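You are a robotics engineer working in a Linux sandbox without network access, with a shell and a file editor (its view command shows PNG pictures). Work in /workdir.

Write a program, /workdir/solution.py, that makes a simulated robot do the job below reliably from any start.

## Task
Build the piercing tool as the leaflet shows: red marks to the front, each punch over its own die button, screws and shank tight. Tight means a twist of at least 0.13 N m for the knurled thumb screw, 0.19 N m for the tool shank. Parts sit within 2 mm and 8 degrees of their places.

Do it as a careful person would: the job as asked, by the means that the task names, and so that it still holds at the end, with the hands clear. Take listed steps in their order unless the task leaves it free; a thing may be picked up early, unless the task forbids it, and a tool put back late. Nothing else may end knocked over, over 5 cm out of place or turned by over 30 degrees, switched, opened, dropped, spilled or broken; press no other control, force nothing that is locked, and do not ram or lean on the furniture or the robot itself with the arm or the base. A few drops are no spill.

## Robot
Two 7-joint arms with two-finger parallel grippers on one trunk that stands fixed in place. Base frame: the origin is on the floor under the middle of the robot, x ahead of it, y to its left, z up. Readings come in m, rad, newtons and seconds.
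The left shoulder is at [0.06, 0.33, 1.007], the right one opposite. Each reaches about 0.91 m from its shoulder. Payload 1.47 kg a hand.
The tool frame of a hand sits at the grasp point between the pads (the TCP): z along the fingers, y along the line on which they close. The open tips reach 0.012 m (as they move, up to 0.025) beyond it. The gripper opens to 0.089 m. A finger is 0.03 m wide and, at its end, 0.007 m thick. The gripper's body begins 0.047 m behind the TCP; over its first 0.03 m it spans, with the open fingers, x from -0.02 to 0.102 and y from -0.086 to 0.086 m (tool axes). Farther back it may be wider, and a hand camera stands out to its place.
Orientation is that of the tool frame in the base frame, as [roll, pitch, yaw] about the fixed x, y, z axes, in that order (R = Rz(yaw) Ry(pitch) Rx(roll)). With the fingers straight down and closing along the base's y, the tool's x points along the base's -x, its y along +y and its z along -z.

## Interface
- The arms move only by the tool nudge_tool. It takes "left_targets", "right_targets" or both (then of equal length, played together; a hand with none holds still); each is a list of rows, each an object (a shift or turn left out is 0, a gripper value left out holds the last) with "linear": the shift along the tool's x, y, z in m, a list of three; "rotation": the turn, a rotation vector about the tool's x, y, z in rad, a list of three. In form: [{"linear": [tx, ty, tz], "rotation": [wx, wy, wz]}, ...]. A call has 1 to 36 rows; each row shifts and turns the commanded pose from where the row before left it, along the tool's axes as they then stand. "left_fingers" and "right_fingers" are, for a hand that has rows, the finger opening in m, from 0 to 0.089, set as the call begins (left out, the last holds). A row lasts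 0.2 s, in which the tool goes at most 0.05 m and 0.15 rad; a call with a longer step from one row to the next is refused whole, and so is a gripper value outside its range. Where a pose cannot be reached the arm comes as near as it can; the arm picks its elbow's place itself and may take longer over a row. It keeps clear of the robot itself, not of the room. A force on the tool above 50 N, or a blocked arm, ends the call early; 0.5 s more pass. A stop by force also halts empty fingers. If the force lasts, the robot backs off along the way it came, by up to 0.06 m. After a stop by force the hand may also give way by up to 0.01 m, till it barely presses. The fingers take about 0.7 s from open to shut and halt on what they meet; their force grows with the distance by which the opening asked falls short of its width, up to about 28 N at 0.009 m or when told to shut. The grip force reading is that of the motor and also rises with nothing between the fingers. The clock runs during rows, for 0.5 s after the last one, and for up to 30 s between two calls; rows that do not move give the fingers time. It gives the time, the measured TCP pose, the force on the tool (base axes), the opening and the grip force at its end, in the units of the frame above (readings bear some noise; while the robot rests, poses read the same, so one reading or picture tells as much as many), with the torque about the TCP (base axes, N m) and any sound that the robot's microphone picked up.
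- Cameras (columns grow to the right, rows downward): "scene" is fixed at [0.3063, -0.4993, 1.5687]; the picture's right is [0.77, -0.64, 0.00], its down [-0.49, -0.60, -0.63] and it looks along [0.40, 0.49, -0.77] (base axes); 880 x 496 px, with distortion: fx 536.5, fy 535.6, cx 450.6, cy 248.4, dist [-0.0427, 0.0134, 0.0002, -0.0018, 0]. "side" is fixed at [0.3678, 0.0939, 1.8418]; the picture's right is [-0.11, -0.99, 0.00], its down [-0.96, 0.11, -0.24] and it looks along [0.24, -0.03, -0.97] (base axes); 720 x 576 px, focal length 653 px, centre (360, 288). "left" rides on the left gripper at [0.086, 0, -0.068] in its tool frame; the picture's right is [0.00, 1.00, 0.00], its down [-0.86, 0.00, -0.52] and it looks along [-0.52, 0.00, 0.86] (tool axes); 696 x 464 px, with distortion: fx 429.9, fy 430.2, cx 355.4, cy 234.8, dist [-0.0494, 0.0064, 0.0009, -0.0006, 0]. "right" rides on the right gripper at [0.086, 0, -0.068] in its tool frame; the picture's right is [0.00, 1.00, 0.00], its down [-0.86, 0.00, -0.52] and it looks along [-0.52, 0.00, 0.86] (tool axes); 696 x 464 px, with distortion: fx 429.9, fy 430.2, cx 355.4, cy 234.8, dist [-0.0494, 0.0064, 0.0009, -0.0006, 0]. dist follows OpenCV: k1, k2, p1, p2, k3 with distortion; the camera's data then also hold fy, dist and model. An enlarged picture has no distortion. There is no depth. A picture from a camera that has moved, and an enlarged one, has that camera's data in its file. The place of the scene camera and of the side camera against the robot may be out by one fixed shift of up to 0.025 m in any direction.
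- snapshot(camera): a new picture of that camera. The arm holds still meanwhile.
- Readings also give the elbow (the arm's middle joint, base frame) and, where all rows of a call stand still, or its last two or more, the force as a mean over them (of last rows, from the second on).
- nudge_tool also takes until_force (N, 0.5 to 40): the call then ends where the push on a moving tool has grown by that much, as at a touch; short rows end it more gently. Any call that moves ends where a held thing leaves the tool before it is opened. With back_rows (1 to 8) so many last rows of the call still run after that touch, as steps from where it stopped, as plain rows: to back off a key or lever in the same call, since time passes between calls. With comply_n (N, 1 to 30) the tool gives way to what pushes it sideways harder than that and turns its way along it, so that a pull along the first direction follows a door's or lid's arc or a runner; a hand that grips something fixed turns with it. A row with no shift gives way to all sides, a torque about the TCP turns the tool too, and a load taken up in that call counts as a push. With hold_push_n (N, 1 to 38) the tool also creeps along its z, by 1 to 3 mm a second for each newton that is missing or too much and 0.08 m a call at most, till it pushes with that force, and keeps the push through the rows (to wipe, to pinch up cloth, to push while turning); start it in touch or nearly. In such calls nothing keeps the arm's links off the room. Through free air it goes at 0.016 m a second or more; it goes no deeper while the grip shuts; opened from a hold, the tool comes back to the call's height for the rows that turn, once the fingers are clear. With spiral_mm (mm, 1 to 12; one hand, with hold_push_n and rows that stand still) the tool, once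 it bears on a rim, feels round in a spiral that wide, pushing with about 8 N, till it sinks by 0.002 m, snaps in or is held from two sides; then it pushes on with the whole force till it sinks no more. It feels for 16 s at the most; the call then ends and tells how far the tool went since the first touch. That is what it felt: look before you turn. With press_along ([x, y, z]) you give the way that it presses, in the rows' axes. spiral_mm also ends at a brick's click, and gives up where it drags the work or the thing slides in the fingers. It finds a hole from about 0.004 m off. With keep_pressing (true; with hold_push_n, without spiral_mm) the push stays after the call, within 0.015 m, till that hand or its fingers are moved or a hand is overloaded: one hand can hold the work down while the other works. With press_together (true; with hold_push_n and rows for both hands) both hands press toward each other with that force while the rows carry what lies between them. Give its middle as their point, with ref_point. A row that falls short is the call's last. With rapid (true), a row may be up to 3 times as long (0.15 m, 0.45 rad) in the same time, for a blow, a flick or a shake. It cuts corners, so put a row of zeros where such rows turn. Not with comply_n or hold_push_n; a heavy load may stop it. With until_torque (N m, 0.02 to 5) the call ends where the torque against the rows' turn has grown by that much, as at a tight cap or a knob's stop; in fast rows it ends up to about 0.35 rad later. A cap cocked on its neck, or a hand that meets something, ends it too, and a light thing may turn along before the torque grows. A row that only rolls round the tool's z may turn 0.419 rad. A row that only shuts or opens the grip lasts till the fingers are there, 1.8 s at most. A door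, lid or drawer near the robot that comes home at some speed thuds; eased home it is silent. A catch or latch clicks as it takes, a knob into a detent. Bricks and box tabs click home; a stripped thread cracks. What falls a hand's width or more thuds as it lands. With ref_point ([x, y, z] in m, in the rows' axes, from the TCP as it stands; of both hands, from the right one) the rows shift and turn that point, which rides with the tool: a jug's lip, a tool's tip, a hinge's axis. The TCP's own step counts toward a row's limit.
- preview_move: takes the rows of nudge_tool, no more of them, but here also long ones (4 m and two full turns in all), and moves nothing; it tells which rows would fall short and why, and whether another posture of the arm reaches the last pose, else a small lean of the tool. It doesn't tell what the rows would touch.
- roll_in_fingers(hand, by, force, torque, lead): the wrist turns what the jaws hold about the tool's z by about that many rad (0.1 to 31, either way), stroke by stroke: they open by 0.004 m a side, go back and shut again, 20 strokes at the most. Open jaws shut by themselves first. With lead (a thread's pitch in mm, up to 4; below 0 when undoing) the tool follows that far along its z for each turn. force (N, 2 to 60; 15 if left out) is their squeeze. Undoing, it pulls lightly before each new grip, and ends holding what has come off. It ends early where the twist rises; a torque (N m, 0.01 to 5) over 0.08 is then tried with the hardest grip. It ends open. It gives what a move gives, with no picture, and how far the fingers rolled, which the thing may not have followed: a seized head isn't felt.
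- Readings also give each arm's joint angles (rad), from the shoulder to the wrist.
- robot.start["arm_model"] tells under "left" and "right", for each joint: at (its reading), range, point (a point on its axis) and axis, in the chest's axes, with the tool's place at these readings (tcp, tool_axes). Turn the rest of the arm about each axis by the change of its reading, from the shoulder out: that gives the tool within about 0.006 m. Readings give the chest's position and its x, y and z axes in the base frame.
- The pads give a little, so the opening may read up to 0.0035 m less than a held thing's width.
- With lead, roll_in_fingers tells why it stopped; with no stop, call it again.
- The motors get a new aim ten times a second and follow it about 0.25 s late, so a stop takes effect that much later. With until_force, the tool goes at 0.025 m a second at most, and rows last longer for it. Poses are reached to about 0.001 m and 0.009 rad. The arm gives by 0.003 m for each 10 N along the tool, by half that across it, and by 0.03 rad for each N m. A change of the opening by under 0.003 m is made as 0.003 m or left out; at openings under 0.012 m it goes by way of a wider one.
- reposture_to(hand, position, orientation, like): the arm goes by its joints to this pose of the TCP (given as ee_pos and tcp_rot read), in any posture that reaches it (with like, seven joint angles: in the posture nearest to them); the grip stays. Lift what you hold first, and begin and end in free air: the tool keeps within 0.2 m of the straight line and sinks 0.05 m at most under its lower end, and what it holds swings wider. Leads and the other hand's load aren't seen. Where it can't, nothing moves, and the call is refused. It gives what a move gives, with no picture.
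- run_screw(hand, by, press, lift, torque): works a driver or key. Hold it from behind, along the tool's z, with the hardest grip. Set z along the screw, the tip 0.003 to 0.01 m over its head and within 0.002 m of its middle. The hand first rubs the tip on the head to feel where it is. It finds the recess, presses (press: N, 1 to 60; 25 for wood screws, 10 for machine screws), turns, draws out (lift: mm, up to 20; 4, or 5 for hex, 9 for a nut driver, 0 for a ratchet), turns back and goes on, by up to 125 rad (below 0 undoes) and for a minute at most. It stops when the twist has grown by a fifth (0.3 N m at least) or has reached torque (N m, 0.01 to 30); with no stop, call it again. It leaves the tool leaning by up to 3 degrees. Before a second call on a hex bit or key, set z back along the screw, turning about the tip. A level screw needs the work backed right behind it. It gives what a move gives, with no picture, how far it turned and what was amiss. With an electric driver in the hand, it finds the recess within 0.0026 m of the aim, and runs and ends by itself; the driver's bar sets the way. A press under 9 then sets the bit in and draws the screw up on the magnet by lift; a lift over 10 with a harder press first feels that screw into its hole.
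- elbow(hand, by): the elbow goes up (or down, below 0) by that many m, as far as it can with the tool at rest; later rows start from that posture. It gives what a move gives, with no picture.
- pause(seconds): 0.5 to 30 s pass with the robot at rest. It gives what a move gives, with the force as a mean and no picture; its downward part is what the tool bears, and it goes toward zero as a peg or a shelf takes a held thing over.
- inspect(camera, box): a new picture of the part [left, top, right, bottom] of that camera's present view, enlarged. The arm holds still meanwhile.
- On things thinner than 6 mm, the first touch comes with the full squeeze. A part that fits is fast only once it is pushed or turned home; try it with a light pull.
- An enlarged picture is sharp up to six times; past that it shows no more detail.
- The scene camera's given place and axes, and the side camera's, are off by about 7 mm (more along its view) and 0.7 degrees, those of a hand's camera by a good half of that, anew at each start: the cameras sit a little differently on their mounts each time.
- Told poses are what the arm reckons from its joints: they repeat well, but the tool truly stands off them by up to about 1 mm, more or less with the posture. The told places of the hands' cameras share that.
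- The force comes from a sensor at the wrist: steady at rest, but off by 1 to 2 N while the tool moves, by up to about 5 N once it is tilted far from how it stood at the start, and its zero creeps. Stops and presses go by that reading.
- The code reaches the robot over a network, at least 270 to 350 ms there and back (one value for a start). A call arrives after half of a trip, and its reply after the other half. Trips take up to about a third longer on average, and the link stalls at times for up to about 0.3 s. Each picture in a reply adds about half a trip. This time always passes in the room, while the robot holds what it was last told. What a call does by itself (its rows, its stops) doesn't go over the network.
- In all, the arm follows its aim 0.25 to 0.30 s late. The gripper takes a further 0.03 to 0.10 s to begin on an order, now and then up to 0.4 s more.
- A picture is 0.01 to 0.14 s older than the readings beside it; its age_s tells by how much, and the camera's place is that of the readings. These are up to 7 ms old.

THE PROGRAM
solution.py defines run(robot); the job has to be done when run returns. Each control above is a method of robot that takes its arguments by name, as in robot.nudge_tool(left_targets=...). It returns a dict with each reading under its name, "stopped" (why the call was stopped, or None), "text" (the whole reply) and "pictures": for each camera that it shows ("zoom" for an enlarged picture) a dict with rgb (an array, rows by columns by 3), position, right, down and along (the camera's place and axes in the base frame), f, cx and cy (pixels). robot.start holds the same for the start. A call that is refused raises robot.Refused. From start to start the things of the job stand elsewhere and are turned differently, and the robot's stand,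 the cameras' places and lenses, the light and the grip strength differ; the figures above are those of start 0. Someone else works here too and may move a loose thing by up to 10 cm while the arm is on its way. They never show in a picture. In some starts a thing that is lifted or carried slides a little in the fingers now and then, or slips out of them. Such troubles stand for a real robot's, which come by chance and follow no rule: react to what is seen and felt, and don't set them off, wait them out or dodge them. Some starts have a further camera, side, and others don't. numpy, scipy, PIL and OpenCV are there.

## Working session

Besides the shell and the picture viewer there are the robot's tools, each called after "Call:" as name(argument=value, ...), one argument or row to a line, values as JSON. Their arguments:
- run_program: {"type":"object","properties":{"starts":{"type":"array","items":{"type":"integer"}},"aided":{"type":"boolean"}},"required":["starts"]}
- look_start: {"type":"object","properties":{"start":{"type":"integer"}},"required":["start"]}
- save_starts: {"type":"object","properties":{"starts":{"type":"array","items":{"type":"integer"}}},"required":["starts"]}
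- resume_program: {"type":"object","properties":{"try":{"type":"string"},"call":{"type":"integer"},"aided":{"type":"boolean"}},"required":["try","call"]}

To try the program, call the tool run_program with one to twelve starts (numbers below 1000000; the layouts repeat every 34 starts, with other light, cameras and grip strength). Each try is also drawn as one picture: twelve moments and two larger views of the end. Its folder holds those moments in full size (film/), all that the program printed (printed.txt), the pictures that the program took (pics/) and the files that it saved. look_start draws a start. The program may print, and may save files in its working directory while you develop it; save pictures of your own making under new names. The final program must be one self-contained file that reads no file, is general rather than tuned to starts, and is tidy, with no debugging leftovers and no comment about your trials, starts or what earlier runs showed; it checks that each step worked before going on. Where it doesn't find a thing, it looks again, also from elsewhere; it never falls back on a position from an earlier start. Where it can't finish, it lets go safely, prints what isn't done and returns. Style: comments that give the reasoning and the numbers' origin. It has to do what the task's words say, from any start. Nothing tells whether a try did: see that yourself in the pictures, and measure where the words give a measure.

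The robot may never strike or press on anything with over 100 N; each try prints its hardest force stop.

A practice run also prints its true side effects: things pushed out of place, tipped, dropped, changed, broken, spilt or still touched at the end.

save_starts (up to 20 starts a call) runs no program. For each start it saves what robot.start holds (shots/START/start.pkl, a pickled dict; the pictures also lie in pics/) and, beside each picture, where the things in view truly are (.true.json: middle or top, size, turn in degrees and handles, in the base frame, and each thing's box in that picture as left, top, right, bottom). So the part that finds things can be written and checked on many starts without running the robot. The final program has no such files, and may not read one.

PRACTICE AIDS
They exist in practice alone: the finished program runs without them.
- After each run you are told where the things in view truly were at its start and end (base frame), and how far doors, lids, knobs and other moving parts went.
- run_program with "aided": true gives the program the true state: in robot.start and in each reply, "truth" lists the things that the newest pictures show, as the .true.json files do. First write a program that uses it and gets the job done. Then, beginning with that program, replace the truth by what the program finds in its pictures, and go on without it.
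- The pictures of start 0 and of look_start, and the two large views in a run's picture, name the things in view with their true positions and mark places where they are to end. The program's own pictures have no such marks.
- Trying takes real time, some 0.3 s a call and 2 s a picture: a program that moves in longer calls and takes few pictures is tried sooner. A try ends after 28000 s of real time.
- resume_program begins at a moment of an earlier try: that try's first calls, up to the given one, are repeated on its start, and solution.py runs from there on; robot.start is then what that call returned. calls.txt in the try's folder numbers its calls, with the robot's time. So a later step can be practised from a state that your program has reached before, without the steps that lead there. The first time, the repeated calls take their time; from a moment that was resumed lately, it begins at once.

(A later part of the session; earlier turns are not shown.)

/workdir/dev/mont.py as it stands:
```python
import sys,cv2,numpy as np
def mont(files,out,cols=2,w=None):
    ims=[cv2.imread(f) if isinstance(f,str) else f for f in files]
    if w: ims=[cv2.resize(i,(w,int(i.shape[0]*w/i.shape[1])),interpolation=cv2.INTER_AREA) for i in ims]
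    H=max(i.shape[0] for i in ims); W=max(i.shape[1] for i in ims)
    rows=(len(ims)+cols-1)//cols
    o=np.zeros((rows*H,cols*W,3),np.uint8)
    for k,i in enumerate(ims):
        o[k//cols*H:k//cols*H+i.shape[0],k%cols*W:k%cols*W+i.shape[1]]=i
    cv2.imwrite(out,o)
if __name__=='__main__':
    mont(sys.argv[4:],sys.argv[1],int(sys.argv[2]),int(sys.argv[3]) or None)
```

```bash
cd /workdir; d=runs/043_start5; python3 dev/mont.py v/a.jpg 3 600 $d/n0219_sure.jpg $d/n0482_wide.jpg $d/n0484_suspect.jpg $d/n0513_sure.jpg $(ls $d/n09[3-4]*_wide.jpg | head -1) $d/n0947_sure.jpg; sed -n '/^def likeness/,$p' src/c_vision.py
```

```text
def likeness(views, shape, frame, hidden_by=(), least=0.3, lenience=0.5):
    """How well the pictures bear out a shape at a pose, from 0 to 1.

    Every loop counts alike, since the plates differ only in some of their holes. A marked
    plate must show red at its mark. least: the share of the edges that must be in sight.
    lenience: the share of the face that may have another colour than its own.
    """
    edges, tints = [], {shape.hue: [], RED: []}
    for view in views:
        screens = view.fingers + list(hidden_by)
        edges.append(measure_edges(view, shape, frame, 0.6 * MM, screens)[3:])
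        for hue, points in ((shape.hue, shape.face), (RED, shape.mark)):
            if hue is not None and points is not None:
                points = carry(frame, points)
                tints[hue] += list(hues(view.colours(points))[view.sees(points, screens), hue])
    plain, loops = map(np.concatenate, zip(*edges))
    if len(plain) < max(least * (~shape.under).sum(), 12):
        return 0.0
    numbers, counts = np.unique(loops, return_counts=True)
    score = np.average([plain[loops == number].mean() for number in numbers], weights=np.minimum(counts, 16))
    return score * np.prod([min(1, lenience + np.mean(tint)) for tint in tints.values() if tint])


def hues(rgb):
    """How RED, WARM (brass, brown board), GREY, BLUE and BLACK colours are; the green table is none of these."""
    red, green, blue = np.moveaxis(np.log(rgb + 10), -1, 0)
    warm = np.clip((red - blue - 0.3) / 0.2, 0, 1)
    grey = np.clip((0.18 - green + (red + blue) / 2) / 0.1, 0, 1) * (1 - warm)
    return np.clip(np.stack([(red - green - 1.2 * np.abs(green - blue) - 0.2) / 0.3, warm, grey,
                             (blue - red - 0.35) / 0.2, grey * np.clip((100 - rgb.max(-1)) / 30, 0, 1)], -1), 0, 1)


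class Plan:
    """Pictures redrawn as one map of the table, each spot from its steepest view.

    The map is true for what lies at one height, or that far above a relief. around: a
    spot to draw a small, fine map of from one picture, in which slanted sight is allowed for.
    """

    def __init__(self, views, height, relief=None, hidden_by=(), around=None):
        if around is None:
            self.cell, self.sight = 2 * MM, 100 * EZ
            x, y = np.meshgrid(np.arange(420, 1080) * MM, np.arange(-540, 700) * MM)
        else:
            self.cell, self.sight = 0.8 * MM, views[0].camera[:3, 3] - np.r_[around, height]
            x, y = np.meshgrid(*np.add.outer(around, np.arange(-140, 140) * self.cell / 2))
        fine = np.stack([x, y, height + (relief.ground(x, y) if relief else 0 * x)], -1)
        self.points = (fine[::2, ::2] + fine[1::2, 1::2]) / 2
        layers, steepest = np.zeros(self.points.shape[:2] + (7,), np.float32), np.zeros(self.points.shape[:2])
        for view in views:
            # Edges are taken at twice the map's grain, with their direction as a doubled angle.
            pixels = view.project(fine)
            tone = sample(view.tone, pixels)
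            slope = cv2.Sobel(tone, -1, 1, 0) / 4 + 1j * cv2.Sobel(tone, -1, 0, 1) / 4
            edge = (slope ** 2).sum(2)
            edge = edge / (np.abs(edge) + 0.09 ** 2)
            drawn = cv2.resize(np.dstack([edge.real, edge.imag, sample(view.rgb, pixels)]).astype(np.float32),
                               None, fx=0.5, fy=0.5, interpolation=cv2.INTER_AREA)
            steep = unit(view.camera[:3, 3] - self.points)[..., 2]
            better = steep > steepest
            better[better] = view.sees(self.points[better])
            better[better] = view.sees(self.points[better], view.fingers + list(hidden_by))
            steepest[better], layers[better] = steep[better], np.hstack([drawn[better, :2], hues(drawn[better, 2:])])
        layers[..., 2 + RED] = cv2.dilate(layers[..., 2 + RED], np.ones((3, 3)))
        self.size = [2 * fft.next_fast_len(length // 2 + 25, True) for length in steepest.shape]
        self.spectra = fft.rfft2(np.moveaxis(cv2.GaussianBlur(layers, (0, 0), 0.7), 2, 0), self.size)

    def scores(self, shape, frame):
        """How well a shape suits each cell of the map, at a pose that is given from that cell."""
        def on_map(vectors):
            return vectors[:, :2] - vectors[:, 2:] * self.sight[:2] / self.sight[2]

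        def cells(points):
            return np.rint(self.size[::-1] / np.array(2) - on_map(carry(frame, points)) / self.cell).astype(np.int32)

        def dots(points, weights):
            pattern = np.zeros(self.size, np.float32)
            np.add.at(pattern, tuple((cells(points)[:, ::-1] % self.size).T), weights / len(points))
            return pattern
        eye = carry(inverse(frame), self.sight)
        points, tangents = map(np.vstack, zip(shape.edges(eye)[:2], *shape.grain))
        seen = ~np.any([solid.hides(eye, points, -0.2 * MM) for solid in shape.solids], 0)
        ways = on_map(tangents[seen] @ frame[:3, :3].T) @ [1, 1j]
        edge = -np.exp(2j * np.angle(ways)) * np.abs(ways) / np.abs(ways).mean()
        patterns = {0: dots(points[seen], edge.real), 1: dots(points[seen], edge.imag)}
        if shape.walls:
            # A small part has its colour all over, and what is round it has not; but much else is grey.
            body = np.zeros(self.size, np.uint8)
            for corners, *heights in shape.walls:
                ends = np.vstack([np.insert(corners, 2, z, 1) for z in heights]) * MM
                cv2.fillConvexPoly(body, cv2.convexHull(cells(ends)), 1)
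            ring = cv2.dilate(body, np.ones((3, 3)), iterations=round(4 * MM / self.cell)) - body
            patterns[2 + shape.hue] = np.float32(0.4 * (shape.hue != GREY) * (body / body.sum() - ring / ring.sum()))
        else:
            patterns[2 + shape.hue] = dots(shape.face, 0.3)
        if shape.mark is not None:
            patterns[2 + RED] = dots(shape.mark, 0.15)
        scores = fft.irfft2(sum(self.spectra[layer] * fft.rfft2(patterns[layer]) for layer in patterns), self.size)
        return fft.ifftshift(scores)[:self.points.shape[0], :self.points.shape[1]]


def matches(plans, shape, yaws, count, posture=None):
    """The likeliest poses of a shape on maps of one area. posture: from the map, which else cuts its top."""
    posture = pose(-shape.points[0] * EZ) if posture is None else posture
    found, best = [], []
    for frame in pose(axes=turn(np.outer(yaws * DEG, EZ))) @ posture:
        scores = sum(plan.scores(shape, frame) for plan in plans)
        for _ in range(max(3, count // 3)):
            _, score, _, cell = cv2.minMaxLoc(scores)
            cv2.circle(scores, cell, 8, -9, -1)
            found.append((score, shifted(frame, plans[0].points[cell[1], cell[0]])))
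    for _, frame in sorted(found, key=lambda match: -match[0]):
        if len(best) < count and all(np.any(apart(frame, other) > (5 * plans[0].cell, 20 * DEG)) for other in best):
            best.append(frame)
    return best
```

View /workdir/v/a.jpg

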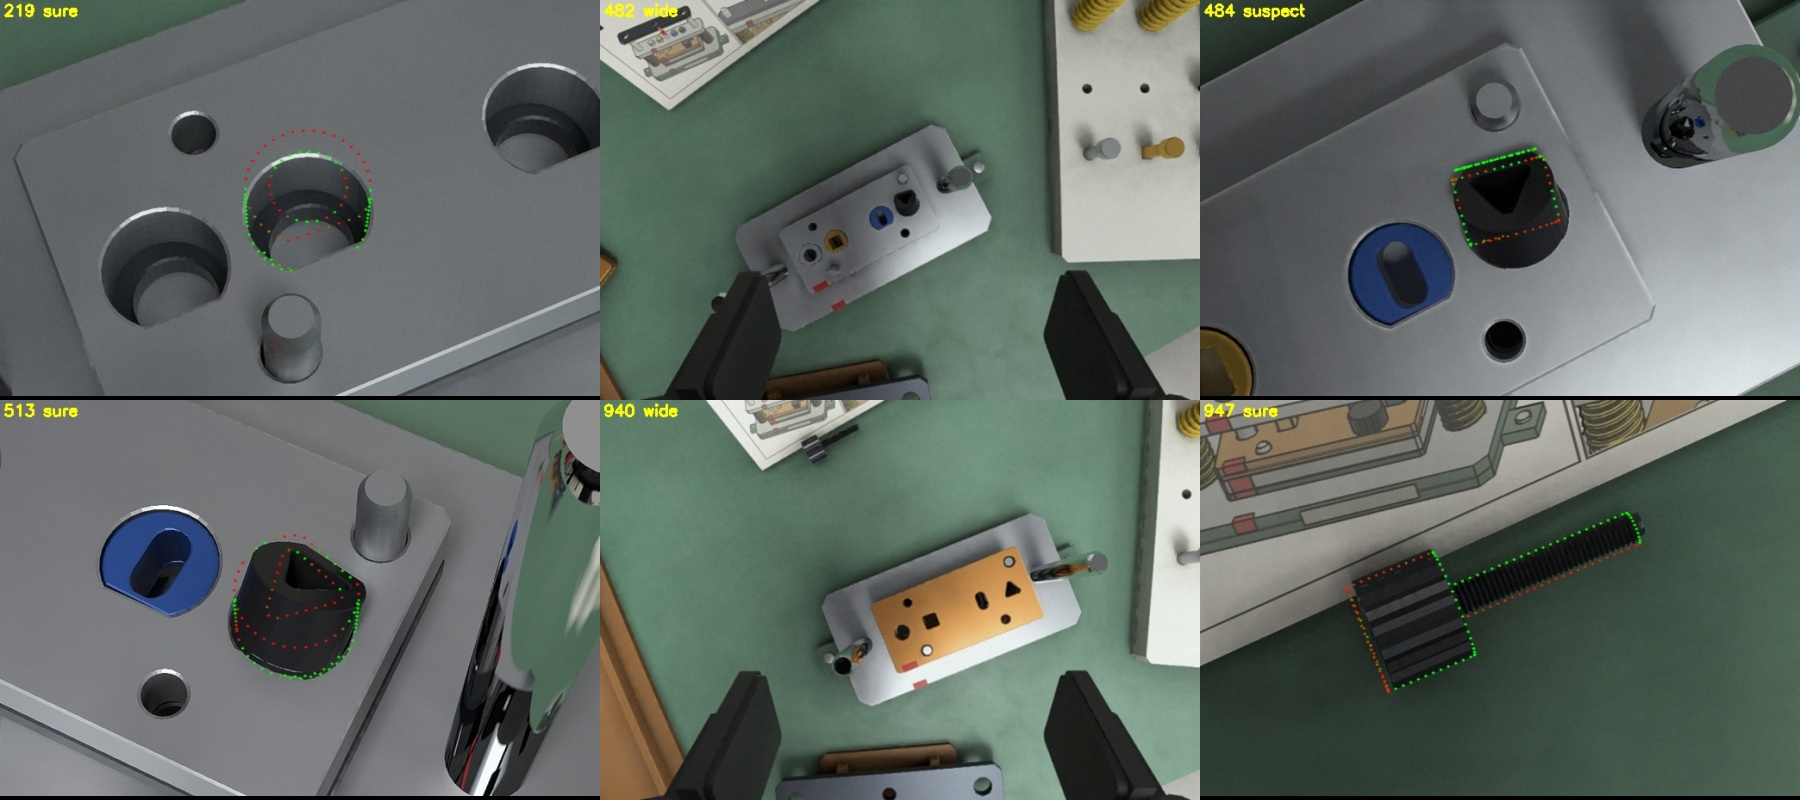

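```bash
cd /workdir; sed -n '1,/^def likeness/p' src/c_vision.py
```

```text
# ---------------------------------------------------------------- vision
# How far a first guess may be off, along (m) and about (rad) the thing's own axes.
FREE = (0.03, 0.03, 0.03, 0.5, 0.5, 0.5)
LEVEL = (0.03, 0.03, 0.03, 1e-4, 1e-4, 0.5)
# Widths of the search for edges (mm), round by round, from a rough and from a good guess.
SEARCH = (3, 3, 2, 2, 1.4, 1, 0.7, 0.5, 0.35, 0.3, 0.3)
REFINE = (1, 0.7, 0.5, 0.35, 0.25, 0.2, 0.2)


class View:
    """One picture with the camera that took it."""

    def __init__(self, picture, tool, mount, gap):
        self.tool, self.mount, self.gap = tool, mount, gap
        self.fingers = [solid.moved(tool) for solid in finger_solids(gap)]
        self.focal = np.array([picture['f'], picture.get('fy', picture['f'])])
        self.centre = np.array([picture['cx'], picture['cy']]) - 0.5
        self.lens = picture.get('dist', [0] * 5)
        self.rgb = picture['rgb'].astype(np.float32)
        # Edges are judged on a log scale, so that shade and exposure matter little;
        # the offset keeps the grain of dark areas down.
        self.tone = np.log(cv2.GaussianBlur(self.rgb, (0, 0), 0.8) + 25)

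    @property
    def camera(self):
        return self.tool @ self.mount

    def project(self, points):
        local = carry(inverse(self.camera), points)
        x, y = np.moveaxis(local[..., :2] / np.maximum(local[..., 2:], 1e-3), -1, 0)
        k1, k2, p1, p2, k3 = self.lens
        r2 = np.minimum(x * x + y * y, 2)
        scale = 1 + r2 * (k1 + r2 * (k2 + r2 * k3))
        bent = np.stack([x * scale + 2 * p1 * x * y + p2 * (r2 + 2 * x * x),
                         y * scale + 2 * p2 * x * y + p1 * (r2 + 2 * y * y)], -1)
        return bent * self.focal + self.centre

    def sees(self, points, hidden_by=()):
        """Which points lie in the picture with nothing known in front of them."""
        pixels, eye = self.project(points), self.camera[:3, 3]
        seen = ((pixels > 3) & (pixels < np.array(self.rgb.shape[1::-1]) - 4)).all(-1)
        for solid in hidden_by:
            seen &= ~solid.hides(eye, points, -0.2 * MM)
        return seen

    def colours(self, points):
        return sample(self.rgb, self.project(points)[None])[0]


def sample(image, pixels):
    pixels = pixels.astype(np.float32)
    return cv2.remap(image, pixels[..., 0], pixels[..., 1], cv2.INTER_LINEAR,
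                     borderMode=cv2.BORDER_REPLICATE)


def measure_edges(view, shape, frame, blur, hidden_by=()):
    """Look to either side of each visible edge point for the picture's edge.

    Returns the points, the directions across the line of sight in which they were
    searched, the distances to the edges found (m), how plain these are (0 to 1) and
    the loops that the points belong to.
    """
    eye = view.camera[:3, 3]
    points, tangents, loops = shape.edges(carry(inverse(frame), eye))
    points, tangents = carry(frame, points), tangents @ frame[:3, :3].T
    seen = view.sees(points, [s.moved(frame) for s in shape.solids] + list(hidden_by))
    points, tangents = points[seen], tangents[seen]
    across = unit(np.cross(tangents, points - eye))
    if not len(points):
        return points, across, np.zeros(0), np.zeros(0), loops[seen]
    pixel = np.median(np.linalg.norm(points - eye, axis=1)) / view.focal[0]
    blur = max(blur, pixel)
    step = max(0.7 * pixel, blur / 6)
    offsets = np.arange(-np.ceil(3 * blur / step), np.ceil(3 * blur / step) + 1) * step
    borders = np.r_[offsets - step / 2, offsets[-1] + step / 2]
    lines = points[:, None] + borders[:, None] * across[:, None]
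    tones = sum(sample(view.tone, view.project(lines + along * tangents[:, None]))
                for along in np.array([-1, 0, 1]) * max(1.5 * pixel, 0.3 * MM)) / 3
    # Change of tone over about the width of a sharp edge.
    change = np.linalg.norm(np.diff(tones, axis=1), axis=2) * max(1, 2.5 * pixel / step)
    # Peaks count, and a faint edge nearly as much as a strong one beside it.
    crest = (change / (ndimage.maximum_filter1d(change, 5, axis=1) + 1e-9)) ** 4
    plain = crest * change ** 2 / (change ** 2 + 0.15 ** 2)
    votes = plain * np.exp(-0.5 * (offsets / blur) ** 2)
    found = (votes ** 2 @ offsets) / ((votes ** 2).sum(1) + 1e-12)
    return points, across, found, votes.max(1), loops[seen]


# support: the share of the edges that were found. spread: the covariance of the pose in its own axes.
Fit = namedtuple('Fit', 'frame support spread')


def fit(views, shape, frame, blurs, doubt=FREE, hidden_by=()):
    """Move a shape till its edges lie on those of the pictures.

    blurs: the widths of the search (mm), round by round. doubt: how far off the first
    guess may be along and about its own axes, or the covariance of that.
    """
    spread = np.diag(np.square(doubt)) if np.ndim(doubt) == 1 else doubt
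    result, prior, state = Fit(frame, 0.0, spread), np.linalg.inv(spread), np.zeros(6)
    for blur in np.asarray(blurs) * MM:
        measured = [measure_edges(view, shape, frame, blur, view.fingers + list(hidden_by)) for view in views]
        points, across, found, plain, _ = map(np.concatenate, zip(*measured))
        if len(found) < 12:
            break
        rows = np.hstack([across @ frame[:3, :3], np.cross(points - frame[:3, 3], across) @ frame[:3, :3]])
        change = np.zeros(6)
        for _ in range(4):
            # Neighbouring points share their errors, so each counts as if it were 2 blurs off.
            weight = plain / (1 + ((found - rows @ change) / (0.5 * blur)) ** 2) / (2 * blur) ** 2
            spread = np.linalg.inv((rows.T * weight) @ rows + prior)
            change = spread @ ((rows.T * weight) @ found - prior @ state)
        state += change
        frame = changed(frame, change)
        result = Fit(frame, plain.mean(), spread)
    return result


def turned_to_lines(view, shape, frame):
    """A frame turned about its z till the shape's lines, each averaged along its length, look sharpest."""
    frames = [frame @ at_mm(yaw=yaw) for yaw in np.arange(-15, 15, 0.5) * DEG]
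    total = 0
    for start, end in shape.lines:
        across = np.outer(np.arange(-0.6, 0.6, 0.07) * MM, unit(np.cross(EZ, end - start)))
        strip = np.linspace(start, end, 29)[2:-2, None] + across
        tones = np.array([sample(view.tone, view.project(carry(turned, strip))).mean(0) for turned in frames])
        sharpness = (np.diff(tones, axis=1) ** 2).sum((1, 2)) + 1e-9
        total += sharpness / sharpness.mean()
    return frames[np.argmax(total)] if shape.lines else frame


def fit_near(view, shape, frame):
    """The best fit from guesses all round a frame, as a camera may be 10 mm off its place; or None.

    A true fit finds 0.7 to 0.95 of the edges, one that has slipped along the long ones about half.
    """
    if shape is PADS:
        view = copy(view)
        view.fingers = []
    fits = []
    for shift in sorted(product(range(-12, 13, 6), repeat=3), key=np.linalg.norm):
        fits.append(fit([view], shape, frame @ at_mm(*shift), SEARCH, (0.01,) * 3 + (0.02,) * 3))
        if fits[-1].support > 0.8:
            break
    return max((found for found in fits if found.support > 0.5), key=lambda found: found.support, default=None)


def shift_to_pads(view):
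    """Shift a view's camera on its tool, in place, till it shows the open pads where they are."""
    pads = view.tool @ PADS_ON_TOOL
    found = fit_near(view, PADS, pads)
    if found:
        view.mount[:3, 3] += (pads - found.frame)[:3, 3] @ view.tool[:3, :3]


def calibrate(views, base):
    """Find where the camera of these views sits on its tool, in place, and return the base's pose.

    Each view shows the level base from another side, and the open pads at their known
    place. Told poses are off by up to 1 mm and bevels blur the base's size, hence its
    distance, so every sighting is allowed that much for itself.
    """
    mount, sightings = views[0].mount, []
    for view, shape in product(views, (BASE, PADS)):
        found = fit_near(view, shape, base if shape is BASE else view.tool @ PADS_ON_TOOL)
        if found:
            sight = np.r_[carry(inverse(found.frame), view.camera[:3, 3]), 0, 0, 0] * 0.008
            slack = np.diag(np.square([0.5 * MM] * 3 + [DEG, DEG, 0.1 * DEG if shape is BASE else DEG]))
            weigh = np.linalg.cholesky(np.linalg.inv(found.spread + slack + np.outer(sight, sight))).T
            sightings.append((view.tool, inverse(view.camera) @ found.frame, shape is BASE, weigh))
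    if sum(is_base for _, _, is_base, _ in sightings) < 2:
        raise Trouble('the base cannot be made out from close by')

    def poses(state):
        return changed(mount, state[:6]), changed(base, np.insert(state[6:], 3, [0, 0]))

    def misses(state):
        camera, place = poses(state)
        return np.concatenate([state[:6] / np.repeat([5 * MM, DEG], 3)] + [
            weigh @ difference(tool @ camera @ seen, place if is_base else tool @ PADS_ON_TOOL)
            for tool, seen, is_base, weigh in sightings])
    mount[:], base = poses(least_squares(misses, np.zeros(10), loss='soft_l1', x_scale=MM).x)
    return base


def likeness(views, shape, frame, hidden_by=(), least=0.3, lenience=0.5):
```

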